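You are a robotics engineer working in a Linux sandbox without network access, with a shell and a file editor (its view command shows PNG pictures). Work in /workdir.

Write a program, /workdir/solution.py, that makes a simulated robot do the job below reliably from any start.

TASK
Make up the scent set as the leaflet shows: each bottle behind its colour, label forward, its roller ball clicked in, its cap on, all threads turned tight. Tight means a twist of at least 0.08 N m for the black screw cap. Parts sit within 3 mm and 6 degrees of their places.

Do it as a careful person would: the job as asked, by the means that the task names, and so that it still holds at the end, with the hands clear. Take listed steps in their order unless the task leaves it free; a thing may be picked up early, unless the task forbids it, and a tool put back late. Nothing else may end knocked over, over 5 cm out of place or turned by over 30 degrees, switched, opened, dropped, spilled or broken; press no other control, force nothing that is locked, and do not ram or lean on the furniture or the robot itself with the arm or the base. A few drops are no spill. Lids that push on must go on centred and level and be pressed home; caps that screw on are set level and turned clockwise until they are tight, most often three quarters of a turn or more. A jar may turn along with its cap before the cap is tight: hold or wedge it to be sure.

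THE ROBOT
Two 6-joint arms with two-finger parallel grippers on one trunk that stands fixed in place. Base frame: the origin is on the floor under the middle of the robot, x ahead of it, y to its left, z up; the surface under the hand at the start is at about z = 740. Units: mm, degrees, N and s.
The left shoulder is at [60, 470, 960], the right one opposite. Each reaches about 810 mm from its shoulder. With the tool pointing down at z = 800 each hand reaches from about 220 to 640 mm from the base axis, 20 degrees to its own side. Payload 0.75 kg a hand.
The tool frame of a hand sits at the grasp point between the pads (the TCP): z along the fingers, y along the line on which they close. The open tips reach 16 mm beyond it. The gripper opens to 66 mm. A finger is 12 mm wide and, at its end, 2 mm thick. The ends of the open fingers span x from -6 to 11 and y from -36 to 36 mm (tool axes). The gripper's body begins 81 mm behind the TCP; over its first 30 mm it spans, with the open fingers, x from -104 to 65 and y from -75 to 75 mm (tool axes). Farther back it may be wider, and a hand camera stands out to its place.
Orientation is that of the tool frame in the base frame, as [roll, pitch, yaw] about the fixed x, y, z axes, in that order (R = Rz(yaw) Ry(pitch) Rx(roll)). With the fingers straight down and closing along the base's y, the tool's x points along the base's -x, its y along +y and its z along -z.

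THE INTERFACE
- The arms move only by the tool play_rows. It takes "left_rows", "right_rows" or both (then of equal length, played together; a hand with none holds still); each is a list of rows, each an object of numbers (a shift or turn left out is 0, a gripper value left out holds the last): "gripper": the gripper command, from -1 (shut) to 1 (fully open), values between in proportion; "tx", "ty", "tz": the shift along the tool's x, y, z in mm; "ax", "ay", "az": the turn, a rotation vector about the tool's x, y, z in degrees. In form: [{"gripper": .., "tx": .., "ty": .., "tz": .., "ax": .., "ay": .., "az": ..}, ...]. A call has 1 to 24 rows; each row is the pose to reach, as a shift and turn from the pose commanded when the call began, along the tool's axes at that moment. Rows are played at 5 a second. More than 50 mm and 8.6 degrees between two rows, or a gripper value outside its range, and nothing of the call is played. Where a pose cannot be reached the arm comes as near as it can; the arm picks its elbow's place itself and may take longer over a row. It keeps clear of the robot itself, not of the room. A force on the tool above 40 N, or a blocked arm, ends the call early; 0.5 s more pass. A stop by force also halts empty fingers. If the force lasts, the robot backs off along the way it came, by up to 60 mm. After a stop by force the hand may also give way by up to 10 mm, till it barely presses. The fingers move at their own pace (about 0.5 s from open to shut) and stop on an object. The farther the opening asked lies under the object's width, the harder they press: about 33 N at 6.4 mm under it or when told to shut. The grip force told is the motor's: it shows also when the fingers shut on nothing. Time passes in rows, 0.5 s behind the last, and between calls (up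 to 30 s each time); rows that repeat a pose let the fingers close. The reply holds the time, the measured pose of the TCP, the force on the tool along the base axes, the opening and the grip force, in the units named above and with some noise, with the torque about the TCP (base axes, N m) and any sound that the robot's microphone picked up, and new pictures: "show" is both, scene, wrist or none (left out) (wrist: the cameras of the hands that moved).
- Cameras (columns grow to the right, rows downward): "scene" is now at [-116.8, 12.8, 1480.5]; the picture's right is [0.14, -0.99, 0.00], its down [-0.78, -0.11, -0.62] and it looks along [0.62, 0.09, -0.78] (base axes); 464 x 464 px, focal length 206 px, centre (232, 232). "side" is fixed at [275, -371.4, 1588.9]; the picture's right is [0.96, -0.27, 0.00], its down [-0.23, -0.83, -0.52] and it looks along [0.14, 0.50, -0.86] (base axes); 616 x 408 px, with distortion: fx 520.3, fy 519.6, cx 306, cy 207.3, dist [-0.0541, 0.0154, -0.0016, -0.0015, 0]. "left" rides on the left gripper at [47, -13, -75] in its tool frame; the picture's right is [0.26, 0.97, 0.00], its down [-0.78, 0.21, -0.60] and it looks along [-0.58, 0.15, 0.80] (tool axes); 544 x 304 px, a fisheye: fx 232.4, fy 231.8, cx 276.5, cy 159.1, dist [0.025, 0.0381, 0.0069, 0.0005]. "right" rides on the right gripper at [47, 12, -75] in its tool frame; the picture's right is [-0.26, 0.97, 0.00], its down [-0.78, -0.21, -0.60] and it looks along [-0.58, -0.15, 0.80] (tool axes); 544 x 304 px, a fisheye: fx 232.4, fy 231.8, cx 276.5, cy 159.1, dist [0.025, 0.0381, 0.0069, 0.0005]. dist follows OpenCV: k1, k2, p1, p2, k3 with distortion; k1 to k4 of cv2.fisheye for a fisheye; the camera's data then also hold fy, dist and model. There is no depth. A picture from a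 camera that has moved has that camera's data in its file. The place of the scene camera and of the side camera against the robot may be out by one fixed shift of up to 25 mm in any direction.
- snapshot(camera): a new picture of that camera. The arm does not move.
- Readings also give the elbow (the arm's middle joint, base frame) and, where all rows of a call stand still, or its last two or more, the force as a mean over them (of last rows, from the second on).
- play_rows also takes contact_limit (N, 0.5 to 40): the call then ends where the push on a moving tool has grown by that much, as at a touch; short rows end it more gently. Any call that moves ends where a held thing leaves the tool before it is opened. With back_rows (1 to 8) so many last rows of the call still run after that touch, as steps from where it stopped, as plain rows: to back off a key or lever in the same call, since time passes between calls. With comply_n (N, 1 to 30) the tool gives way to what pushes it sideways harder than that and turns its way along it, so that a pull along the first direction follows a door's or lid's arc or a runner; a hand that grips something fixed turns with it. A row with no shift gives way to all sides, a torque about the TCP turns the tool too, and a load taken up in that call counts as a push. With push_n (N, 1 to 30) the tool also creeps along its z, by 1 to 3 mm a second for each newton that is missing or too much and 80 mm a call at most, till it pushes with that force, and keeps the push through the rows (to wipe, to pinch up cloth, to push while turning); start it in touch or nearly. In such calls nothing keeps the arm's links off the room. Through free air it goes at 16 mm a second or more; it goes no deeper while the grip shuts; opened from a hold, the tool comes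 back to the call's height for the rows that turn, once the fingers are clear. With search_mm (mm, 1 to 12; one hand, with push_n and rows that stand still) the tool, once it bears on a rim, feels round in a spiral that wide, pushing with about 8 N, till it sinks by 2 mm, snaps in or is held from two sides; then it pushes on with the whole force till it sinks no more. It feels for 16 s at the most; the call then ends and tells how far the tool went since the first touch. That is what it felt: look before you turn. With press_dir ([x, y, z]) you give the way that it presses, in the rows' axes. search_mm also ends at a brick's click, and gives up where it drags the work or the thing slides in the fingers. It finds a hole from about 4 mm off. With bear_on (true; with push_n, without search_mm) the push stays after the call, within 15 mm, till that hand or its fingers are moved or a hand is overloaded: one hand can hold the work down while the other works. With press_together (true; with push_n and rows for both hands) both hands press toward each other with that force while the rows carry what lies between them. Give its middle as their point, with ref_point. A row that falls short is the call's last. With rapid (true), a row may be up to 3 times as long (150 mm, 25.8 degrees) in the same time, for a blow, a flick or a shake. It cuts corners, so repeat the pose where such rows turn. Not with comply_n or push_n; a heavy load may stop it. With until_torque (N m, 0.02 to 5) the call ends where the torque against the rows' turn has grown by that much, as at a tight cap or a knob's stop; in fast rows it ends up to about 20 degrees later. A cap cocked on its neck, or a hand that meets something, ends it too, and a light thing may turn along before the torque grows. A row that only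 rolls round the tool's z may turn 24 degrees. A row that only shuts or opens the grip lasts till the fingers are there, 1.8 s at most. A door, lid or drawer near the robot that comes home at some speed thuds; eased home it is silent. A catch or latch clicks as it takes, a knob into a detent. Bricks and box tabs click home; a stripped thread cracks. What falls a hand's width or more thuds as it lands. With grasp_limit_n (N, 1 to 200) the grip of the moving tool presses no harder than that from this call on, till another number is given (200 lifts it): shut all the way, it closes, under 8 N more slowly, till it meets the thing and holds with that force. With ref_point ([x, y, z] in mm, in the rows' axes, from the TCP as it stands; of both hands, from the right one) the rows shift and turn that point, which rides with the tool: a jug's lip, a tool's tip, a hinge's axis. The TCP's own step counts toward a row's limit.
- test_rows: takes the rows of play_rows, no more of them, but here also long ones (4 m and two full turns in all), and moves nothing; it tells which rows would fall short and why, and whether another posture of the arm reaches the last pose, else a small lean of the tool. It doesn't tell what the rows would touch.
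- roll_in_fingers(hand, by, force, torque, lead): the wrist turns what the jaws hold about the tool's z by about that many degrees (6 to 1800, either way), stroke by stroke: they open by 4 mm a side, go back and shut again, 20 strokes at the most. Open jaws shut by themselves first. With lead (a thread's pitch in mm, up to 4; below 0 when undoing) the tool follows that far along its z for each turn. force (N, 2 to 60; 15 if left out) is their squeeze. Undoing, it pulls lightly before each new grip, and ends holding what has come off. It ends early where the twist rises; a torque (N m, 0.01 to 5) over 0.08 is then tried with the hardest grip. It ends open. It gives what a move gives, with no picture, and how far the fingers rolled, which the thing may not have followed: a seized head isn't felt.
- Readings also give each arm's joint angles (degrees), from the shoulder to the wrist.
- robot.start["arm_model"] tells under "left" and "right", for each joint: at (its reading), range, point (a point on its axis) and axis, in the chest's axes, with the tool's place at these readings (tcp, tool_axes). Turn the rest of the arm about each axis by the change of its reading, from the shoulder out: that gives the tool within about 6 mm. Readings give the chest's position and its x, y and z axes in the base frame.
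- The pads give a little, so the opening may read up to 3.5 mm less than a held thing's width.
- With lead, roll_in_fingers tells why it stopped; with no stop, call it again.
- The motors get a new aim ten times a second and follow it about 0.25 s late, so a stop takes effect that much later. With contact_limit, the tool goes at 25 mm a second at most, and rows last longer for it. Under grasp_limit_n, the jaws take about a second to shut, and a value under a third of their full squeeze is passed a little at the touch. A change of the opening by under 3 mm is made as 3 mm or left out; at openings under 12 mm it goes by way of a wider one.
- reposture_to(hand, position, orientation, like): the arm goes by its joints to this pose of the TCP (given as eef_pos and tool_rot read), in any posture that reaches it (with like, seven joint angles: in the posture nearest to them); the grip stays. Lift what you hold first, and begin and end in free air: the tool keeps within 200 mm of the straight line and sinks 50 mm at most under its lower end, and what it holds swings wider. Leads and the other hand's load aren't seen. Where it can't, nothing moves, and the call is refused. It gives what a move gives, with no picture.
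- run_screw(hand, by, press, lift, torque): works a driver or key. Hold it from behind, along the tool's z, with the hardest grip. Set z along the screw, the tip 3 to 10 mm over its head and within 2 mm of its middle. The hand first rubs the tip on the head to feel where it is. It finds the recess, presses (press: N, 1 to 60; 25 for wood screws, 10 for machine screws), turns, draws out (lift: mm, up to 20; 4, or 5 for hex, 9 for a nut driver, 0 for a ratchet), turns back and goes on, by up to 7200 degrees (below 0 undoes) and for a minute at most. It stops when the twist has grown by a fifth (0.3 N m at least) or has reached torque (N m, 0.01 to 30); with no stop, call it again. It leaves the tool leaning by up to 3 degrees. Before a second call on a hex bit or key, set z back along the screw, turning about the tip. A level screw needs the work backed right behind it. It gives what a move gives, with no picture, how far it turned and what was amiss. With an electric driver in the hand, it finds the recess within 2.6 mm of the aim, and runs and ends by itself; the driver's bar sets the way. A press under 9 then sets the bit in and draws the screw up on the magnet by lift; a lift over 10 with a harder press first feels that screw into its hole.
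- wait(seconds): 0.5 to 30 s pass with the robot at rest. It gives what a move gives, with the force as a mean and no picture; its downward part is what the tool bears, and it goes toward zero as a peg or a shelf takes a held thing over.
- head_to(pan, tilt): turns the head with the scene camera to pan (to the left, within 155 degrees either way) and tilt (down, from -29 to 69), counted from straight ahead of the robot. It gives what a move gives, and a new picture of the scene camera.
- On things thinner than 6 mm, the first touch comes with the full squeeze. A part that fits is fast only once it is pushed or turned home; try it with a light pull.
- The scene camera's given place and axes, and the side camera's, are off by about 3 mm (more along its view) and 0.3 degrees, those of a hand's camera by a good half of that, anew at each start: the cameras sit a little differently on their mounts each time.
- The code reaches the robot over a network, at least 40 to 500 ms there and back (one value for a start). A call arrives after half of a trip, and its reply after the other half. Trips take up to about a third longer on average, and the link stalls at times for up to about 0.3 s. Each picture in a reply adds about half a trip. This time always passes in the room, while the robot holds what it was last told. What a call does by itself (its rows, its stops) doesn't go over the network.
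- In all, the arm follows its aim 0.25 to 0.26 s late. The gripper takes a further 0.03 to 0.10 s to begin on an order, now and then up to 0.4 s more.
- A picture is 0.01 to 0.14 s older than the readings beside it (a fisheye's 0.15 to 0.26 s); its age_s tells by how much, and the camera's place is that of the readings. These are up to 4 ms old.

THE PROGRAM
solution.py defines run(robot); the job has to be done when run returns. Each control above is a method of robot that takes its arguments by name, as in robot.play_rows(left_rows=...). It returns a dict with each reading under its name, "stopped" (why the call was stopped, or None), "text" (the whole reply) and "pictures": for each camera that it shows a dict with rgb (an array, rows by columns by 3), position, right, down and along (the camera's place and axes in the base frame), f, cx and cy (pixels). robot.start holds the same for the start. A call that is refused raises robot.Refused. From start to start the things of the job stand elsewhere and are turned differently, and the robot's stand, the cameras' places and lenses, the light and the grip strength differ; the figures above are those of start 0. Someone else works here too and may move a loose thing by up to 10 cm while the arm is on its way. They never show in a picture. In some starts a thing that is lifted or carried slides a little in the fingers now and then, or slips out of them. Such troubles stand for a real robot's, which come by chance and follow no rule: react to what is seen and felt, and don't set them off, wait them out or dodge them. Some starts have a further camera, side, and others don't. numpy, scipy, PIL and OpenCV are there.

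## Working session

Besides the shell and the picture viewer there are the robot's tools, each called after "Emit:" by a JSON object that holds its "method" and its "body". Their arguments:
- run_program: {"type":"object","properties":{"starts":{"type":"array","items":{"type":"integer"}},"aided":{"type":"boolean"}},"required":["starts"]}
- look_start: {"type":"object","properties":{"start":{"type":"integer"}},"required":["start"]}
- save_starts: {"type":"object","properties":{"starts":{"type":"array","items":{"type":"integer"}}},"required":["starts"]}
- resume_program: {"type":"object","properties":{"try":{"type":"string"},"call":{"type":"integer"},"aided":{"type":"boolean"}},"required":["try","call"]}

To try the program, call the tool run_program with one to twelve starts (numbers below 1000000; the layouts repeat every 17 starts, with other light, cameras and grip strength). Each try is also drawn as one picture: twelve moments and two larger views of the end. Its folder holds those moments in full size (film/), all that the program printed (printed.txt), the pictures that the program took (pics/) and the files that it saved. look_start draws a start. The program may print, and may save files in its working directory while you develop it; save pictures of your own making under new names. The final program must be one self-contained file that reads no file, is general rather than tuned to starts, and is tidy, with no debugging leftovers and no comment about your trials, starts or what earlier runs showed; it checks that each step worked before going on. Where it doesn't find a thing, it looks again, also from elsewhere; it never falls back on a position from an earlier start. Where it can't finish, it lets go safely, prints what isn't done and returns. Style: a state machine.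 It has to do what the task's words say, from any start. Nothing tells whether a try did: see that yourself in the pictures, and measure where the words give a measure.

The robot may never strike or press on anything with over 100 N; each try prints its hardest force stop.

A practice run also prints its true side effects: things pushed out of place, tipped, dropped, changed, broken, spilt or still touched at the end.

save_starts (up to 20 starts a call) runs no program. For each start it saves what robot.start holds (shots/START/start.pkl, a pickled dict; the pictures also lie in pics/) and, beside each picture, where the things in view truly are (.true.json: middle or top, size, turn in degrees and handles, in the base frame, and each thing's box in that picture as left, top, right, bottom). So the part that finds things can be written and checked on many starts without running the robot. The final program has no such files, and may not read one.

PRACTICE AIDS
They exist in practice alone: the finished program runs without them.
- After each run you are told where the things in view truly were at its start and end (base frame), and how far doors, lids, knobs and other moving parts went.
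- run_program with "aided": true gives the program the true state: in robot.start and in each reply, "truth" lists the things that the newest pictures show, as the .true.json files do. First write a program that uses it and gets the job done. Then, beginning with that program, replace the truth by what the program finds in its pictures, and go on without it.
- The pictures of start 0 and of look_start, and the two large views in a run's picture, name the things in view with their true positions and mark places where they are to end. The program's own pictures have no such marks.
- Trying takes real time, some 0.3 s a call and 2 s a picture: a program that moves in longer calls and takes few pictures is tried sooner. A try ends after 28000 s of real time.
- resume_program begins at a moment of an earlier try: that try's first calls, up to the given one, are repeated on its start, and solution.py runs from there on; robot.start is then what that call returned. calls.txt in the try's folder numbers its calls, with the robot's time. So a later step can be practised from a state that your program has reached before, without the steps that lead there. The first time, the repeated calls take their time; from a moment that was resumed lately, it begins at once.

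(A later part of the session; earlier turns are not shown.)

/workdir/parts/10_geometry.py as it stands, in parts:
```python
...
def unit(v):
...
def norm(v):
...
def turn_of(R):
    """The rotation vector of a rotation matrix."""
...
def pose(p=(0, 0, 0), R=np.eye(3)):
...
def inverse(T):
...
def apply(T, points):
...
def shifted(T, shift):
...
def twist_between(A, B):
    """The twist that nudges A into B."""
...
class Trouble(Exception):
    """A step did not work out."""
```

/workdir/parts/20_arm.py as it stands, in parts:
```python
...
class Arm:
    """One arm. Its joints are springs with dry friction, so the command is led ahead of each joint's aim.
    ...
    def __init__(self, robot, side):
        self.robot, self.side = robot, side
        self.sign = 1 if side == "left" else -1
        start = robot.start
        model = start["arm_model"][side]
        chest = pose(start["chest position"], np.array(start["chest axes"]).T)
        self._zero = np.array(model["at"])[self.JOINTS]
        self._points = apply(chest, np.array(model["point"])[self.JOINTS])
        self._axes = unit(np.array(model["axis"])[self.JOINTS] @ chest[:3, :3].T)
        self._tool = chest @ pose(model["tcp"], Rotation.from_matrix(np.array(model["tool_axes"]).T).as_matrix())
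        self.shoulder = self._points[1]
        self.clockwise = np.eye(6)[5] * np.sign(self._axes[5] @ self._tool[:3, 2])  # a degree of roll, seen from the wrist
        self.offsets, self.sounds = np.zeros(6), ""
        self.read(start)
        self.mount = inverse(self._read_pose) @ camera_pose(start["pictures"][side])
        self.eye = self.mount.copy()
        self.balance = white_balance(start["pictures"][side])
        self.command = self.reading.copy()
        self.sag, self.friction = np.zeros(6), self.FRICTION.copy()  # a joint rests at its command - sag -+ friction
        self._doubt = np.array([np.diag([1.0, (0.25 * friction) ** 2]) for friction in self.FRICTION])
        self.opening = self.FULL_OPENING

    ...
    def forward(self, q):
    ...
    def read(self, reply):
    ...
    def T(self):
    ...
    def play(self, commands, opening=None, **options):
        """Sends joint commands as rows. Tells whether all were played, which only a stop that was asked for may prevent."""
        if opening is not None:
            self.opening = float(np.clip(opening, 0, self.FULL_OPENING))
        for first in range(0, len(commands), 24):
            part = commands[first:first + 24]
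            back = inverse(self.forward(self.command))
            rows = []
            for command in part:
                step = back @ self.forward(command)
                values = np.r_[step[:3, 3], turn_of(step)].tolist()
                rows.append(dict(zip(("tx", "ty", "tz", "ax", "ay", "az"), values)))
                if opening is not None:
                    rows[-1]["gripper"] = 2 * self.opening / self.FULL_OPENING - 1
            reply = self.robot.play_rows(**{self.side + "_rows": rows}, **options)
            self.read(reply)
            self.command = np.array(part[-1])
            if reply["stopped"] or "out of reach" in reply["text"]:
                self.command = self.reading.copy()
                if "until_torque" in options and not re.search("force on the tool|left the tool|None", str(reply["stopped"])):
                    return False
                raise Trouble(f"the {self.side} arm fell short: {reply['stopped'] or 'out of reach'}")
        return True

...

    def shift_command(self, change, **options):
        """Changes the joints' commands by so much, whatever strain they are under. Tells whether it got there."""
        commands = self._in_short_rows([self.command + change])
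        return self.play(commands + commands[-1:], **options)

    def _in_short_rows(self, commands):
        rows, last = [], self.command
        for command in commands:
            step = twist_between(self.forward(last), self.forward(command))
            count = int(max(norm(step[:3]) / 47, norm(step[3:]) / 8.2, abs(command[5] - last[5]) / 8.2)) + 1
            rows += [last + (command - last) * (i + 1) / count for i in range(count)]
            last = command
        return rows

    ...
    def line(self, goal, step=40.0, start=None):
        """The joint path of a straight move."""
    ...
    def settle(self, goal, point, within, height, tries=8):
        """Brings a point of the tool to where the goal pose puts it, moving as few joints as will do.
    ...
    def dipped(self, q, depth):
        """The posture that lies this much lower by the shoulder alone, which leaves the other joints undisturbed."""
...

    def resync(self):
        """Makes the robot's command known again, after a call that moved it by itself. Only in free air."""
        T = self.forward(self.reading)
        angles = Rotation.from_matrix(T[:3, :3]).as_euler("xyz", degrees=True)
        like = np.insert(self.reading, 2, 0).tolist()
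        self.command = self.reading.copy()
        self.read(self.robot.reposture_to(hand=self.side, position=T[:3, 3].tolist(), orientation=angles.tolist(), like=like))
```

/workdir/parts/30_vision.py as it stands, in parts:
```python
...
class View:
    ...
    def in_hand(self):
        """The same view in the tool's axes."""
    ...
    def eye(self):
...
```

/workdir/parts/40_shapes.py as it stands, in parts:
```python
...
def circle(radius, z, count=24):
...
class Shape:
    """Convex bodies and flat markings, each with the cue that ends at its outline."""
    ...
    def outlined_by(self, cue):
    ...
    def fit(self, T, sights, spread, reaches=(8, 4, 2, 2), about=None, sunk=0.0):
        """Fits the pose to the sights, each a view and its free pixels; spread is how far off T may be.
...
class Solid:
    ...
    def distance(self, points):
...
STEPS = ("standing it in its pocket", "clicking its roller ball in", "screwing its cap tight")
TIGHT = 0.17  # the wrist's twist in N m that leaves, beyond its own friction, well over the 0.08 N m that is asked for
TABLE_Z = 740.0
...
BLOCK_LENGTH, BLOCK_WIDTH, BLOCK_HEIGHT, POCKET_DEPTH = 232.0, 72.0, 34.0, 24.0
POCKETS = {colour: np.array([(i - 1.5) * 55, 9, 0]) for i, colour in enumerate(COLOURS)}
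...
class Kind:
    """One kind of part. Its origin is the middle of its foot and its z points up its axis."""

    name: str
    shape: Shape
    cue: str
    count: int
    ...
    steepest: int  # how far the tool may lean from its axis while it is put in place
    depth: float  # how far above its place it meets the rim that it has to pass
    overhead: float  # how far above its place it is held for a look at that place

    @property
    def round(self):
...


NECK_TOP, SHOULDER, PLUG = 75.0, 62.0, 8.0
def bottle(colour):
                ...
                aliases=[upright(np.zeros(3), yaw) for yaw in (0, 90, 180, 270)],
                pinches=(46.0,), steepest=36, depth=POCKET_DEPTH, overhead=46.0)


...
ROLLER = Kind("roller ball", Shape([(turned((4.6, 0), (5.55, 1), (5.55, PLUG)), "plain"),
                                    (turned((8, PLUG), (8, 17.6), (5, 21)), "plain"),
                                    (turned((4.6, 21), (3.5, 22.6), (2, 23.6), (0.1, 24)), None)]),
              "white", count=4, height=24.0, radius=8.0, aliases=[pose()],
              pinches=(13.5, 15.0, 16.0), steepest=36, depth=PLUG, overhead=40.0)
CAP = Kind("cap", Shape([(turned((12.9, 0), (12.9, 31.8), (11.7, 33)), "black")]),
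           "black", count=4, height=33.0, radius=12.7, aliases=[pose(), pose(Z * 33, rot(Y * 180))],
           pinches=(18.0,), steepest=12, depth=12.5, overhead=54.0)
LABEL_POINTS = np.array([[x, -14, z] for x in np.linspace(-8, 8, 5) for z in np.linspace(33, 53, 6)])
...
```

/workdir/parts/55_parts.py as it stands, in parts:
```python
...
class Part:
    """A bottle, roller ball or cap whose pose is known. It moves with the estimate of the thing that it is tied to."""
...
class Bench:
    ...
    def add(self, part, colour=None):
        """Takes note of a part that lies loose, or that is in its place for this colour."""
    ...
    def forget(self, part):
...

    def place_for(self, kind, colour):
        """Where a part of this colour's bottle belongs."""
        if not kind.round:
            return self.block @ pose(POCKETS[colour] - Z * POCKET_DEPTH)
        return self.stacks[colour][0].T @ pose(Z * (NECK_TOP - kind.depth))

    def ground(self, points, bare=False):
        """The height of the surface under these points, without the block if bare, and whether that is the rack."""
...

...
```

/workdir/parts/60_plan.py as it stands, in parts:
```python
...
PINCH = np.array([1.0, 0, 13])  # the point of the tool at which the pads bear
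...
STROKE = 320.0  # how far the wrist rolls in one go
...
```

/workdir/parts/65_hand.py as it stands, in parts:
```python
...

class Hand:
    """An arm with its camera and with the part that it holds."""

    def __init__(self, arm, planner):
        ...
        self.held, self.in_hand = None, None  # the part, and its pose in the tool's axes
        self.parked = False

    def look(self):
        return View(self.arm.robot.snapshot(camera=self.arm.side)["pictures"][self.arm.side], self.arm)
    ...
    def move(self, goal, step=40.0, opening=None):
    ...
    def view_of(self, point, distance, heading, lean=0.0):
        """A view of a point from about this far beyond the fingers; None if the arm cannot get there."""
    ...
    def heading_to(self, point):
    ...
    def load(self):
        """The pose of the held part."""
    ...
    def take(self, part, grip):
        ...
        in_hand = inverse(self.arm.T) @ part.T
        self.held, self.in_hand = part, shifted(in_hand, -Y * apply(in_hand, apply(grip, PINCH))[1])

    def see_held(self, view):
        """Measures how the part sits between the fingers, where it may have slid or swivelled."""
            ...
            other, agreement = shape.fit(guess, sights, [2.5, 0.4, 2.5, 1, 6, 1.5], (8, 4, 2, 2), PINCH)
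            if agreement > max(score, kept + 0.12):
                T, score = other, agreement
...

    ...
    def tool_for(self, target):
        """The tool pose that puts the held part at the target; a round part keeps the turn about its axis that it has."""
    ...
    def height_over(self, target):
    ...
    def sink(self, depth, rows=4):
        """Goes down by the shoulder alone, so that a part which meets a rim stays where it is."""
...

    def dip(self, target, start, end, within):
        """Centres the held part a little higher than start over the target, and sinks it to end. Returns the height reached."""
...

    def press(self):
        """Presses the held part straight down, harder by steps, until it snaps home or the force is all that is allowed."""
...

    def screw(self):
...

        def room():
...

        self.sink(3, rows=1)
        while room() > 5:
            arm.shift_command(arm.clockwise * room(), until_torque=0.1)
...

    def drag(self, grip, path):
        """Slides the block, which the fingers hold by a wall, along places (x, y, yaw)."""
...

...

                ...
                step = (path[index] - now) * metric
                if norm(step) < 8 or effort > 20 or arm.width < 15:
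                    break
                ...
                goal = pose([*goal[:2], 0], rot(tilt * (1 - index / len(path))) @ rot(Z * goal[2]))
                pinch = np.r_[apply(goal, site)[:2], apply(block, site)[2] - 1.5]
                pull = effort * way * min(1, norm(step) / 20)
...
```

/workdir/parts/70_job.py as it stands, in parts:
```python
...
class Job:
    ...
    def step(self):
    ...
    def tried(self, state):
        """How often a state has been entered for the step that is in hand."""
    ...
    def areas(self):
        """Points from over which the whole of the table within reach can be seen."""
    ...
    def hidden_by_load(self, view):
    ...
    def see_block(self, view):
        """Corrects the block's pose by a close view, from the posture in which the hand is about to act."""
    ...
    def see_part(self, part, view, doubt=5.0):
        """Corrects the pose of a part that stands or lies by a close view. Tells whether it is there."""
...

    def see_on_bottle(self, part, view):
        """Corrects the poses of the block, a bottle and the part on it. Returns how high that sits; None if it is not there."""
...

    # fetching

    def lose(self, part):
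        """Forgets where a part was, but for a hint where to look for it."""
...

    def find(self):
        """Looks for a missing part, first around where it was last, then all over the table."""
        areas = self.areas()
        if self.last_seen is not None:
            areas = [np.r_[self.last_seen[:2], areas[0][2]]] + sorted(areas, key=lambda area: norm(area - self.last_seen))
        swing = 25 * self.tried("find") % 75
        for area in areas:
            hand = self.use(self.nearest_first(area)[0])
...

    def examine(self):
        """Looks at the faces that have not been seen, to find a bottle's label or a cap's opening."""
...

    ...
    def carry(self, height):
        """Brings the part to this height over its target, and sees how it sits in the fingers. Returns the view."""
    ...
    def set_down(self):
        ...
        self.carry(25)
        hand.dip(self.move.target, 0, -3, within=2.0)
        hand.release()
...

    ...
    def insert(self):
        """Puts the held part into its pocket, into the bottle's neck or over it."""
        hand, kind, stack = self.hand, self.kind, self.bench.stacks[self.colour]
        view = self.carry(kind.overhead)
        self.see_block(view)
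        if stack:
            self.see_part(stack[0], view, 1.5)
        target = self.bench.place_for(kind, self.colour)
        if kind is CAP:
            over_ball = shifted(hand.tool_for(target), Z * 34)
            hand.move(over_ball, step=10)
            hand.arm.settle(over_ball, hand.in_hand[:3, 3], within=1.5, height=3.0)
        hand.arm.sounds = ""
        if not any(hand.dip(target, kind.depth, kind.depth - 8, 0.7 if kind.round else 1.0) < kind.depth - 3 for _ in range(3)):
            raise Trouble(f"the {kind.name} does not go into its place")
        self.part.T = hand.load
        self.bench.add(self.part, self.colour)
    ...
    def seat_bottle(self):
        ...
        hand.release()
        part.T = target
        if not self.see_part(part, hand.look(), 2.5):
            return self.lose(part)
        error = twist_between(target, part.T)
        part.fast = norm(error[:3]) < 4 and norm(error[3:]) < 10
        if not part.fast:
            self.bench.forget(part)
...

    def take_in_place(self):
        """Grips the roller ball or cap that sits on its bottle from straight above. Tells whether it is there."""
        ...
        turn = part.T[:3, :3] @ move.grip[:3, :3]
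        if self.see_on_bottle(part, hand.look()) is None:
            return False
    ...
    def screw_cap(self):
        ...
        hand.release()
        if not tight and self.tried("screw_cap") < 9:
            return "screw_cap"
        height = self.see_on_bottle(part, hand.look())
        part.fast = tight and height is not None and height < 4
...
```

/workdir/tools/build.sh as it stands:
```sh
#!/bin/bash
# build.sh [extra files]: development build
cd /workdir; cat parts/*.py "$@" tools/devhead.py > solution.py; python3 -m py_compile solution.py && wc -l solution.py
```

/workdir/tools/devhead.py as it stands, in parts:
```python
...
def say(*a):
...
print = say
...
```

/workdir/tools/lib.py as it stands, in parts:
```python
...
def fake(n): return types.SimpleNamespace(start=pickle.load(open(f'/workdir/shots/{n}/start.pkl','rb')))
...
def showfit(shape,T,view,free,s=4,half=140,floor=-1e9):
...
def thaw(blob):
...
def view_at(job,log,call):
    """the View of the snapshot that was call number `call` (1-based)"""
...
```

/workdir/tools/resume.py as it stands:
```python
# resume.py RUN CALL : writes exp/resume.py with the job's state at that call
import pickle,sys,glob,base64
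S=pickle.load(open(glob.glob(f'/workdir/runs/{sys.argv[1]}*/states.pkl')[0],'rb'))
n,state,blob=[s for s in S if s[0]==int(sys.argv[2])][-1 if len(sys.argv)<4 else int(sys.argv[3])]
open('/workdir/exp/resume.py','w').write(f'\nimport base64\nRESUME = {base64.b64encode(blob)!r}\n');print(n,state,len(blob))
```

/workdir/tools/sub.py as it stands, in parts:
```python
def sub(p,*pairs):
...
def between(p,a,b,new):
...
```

```bash
cd /workdir && cat > exp/e10.py <<'E'

def truth_of(robot, name, near):
    ts = [t for t in robot.last.get("truth") or [] if name in t["name"] and "centre" in t]
    t = min(ts, key=lambda t: norm(np.array(t["centre"]) - near)) if ts else None
    return t and {k: v for k, v in t.items() if k not in ("size", "name")}

def experiment(job, robot):
    hand = job.hand; arm = hand.arm; bench = job.bench; bottle = bench.stacks[job.colour][0]; kind = job.kind
    view = job.carry(kind.overhead); job.see_block(view); job.see_part(bottle, view, 1.5)
    target = bench.place_for(kind, job.colour)
    def tell(tag):
        hand.look(); r, b = truth_of(robot, "roller", target[:3, 3]), truth_of(robot, job.colour, target[:3, 3])
        say(tag, "est", hand.load[:3, 3] - target[:3, 3], "true", np.array(r["centre"]) - b["centre"], r.get("tilt"), "bottle", b["centre"], b.get("tilt"), "w", arm.width, "fz", arm.push, "t", robot.time)
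    for off in [(0, 0), (0, 2), (2.5, 0), (-2.5, 0), (0, -3), (2, 2), (-2, -2)]:
        arm.sounds = ""
        hand.dip(shifted(target, [*off, 0]), kind.depth, kind.depth, 1.0)
        tell("before %s" % (off,))
        d = robot.play_rows(**{arm.side + "_rows": [{}] * 3}, push_n=6, search_mm=5, press_dir=(-arm.T[2, :3]).tolist())
        arm.read(d); arm.command = arm.reading.copy()
        say([l for l in d["text"].split("\n") if not re.match("(left|right|chest|head|time)", l)])
        tell("after")
        hand.move(shifted(arm.T, Z * 22), step=5)
        v = hand.look(); hand.see_held(v)
E
python3 tools/resume.py 024 291 && tools/build.sh exp/resume.py exp/e10.py && sed -n 289,293p runs/024_start1/calls.txt
```

```text
291 insert 20423
2083 solution.py
289 453.4 s play_rows
290 454.4 s play_rows
291 456.1 s play_rows
292 460.9 s play_rows
293 461.1 s snapshot
```

Emit:
{"method": "resume_program", "body": {"try": "024_start1", "call": 291, "aided": true}}

```text
start 1: the program ran to its end; ended at 646 s after 85 calls; force stops 0; side effects: scent roller3 is still touched; picture: runs/025_start1/film.png
truly, at the start (base frame, mm): marble tester block middle [476.0, 85.0, 769.0], turned 153.0 degrees; pink scent bottle middle [474.0, 265.0, 790.0], turned -101.0 degrees; green scent bottle middle [558.0, 184.0, 790.0], turned -89.0 degrees; purple scent bottle middle [468.0, 190.0, 790.0], turned -85.0 degrees; orange scent bottle middle [564.0, 259.0, 790.0], turned -98.0 degrees; roller ball middle [421.0, -162.0, 768.0], turned -94.0 degrees; black screw cap middle [407.0, -226.0, 769.0], turned -94.0 degrees; roller ball middle [465.0, -165.0, 768.0], turned -94.0 degrees; black screw cap middle [456.0, -242.0, 769.0], turned -94.0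 degrees; roller ball middle [509.0, -169.0, 768.0], turned -94.0 degrees; black screw cap middle [507.0, -234.0, 769.0], turned -94.0 degrees; roller ball middle [553.0, -172.0, 768.0], turned -94.0 degrees; black screw cap middle [556.0, -249.0, 769.0], turned -94.0 degrees; blue work board middle [500.0, 13.0, 752.0], turned -94.0 degrees
truly, at the end (base frame, mm): marble tester block middle [261.0, -23.0, 757.0], turned 92.0 degrees; pink scent bottle middle [254.0, -106.0, 787.0], turned 92.0 degrees; green scent bottle middle [252.0, -51.0, 788.0], turned 92.0 degrees; purple scent bottle middle [251.0, 4.0, 787.0], turned 92.0 degrees; orange scent bottle middle [249.0, 59.0, 787.0], turned 91.0 degrees; roller ball middle [254.0, -106.0, 829.0], turned -35.0 degrees; black screw cap middle [407.0, -226.0, 769.0], turned -94.0 degrees; roller ball middle [252.0, -51.0, 829.0], turned -23.0 degrees; black screw cap middle [456.0, -242.0, 769.0], turned -94.0 degrees; roller ball middle [251.0, 4.0, 829.0], turned -47.0 degrees; black screw cap middle [507.0, -234.0, 769.0], turned -94.0 degrees; roller ball middle [248.0, 48.0, 855.0], turned -29.0 degrees; black screw cap middle [556.0, -249.0, 769.0], turned -94.0 degrees; blue work board middle [500.0, 13.0, 752.0], turned -94.0 degrees; towel middle [712.0, 434.0, 766.0], its own corners [[710.0, 341.0, 743.0], [773.0, 424.0, 743.0], [772.0, 542.0, 743.0], [653.0, 361.0, 773.0]], 20% lying open
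```

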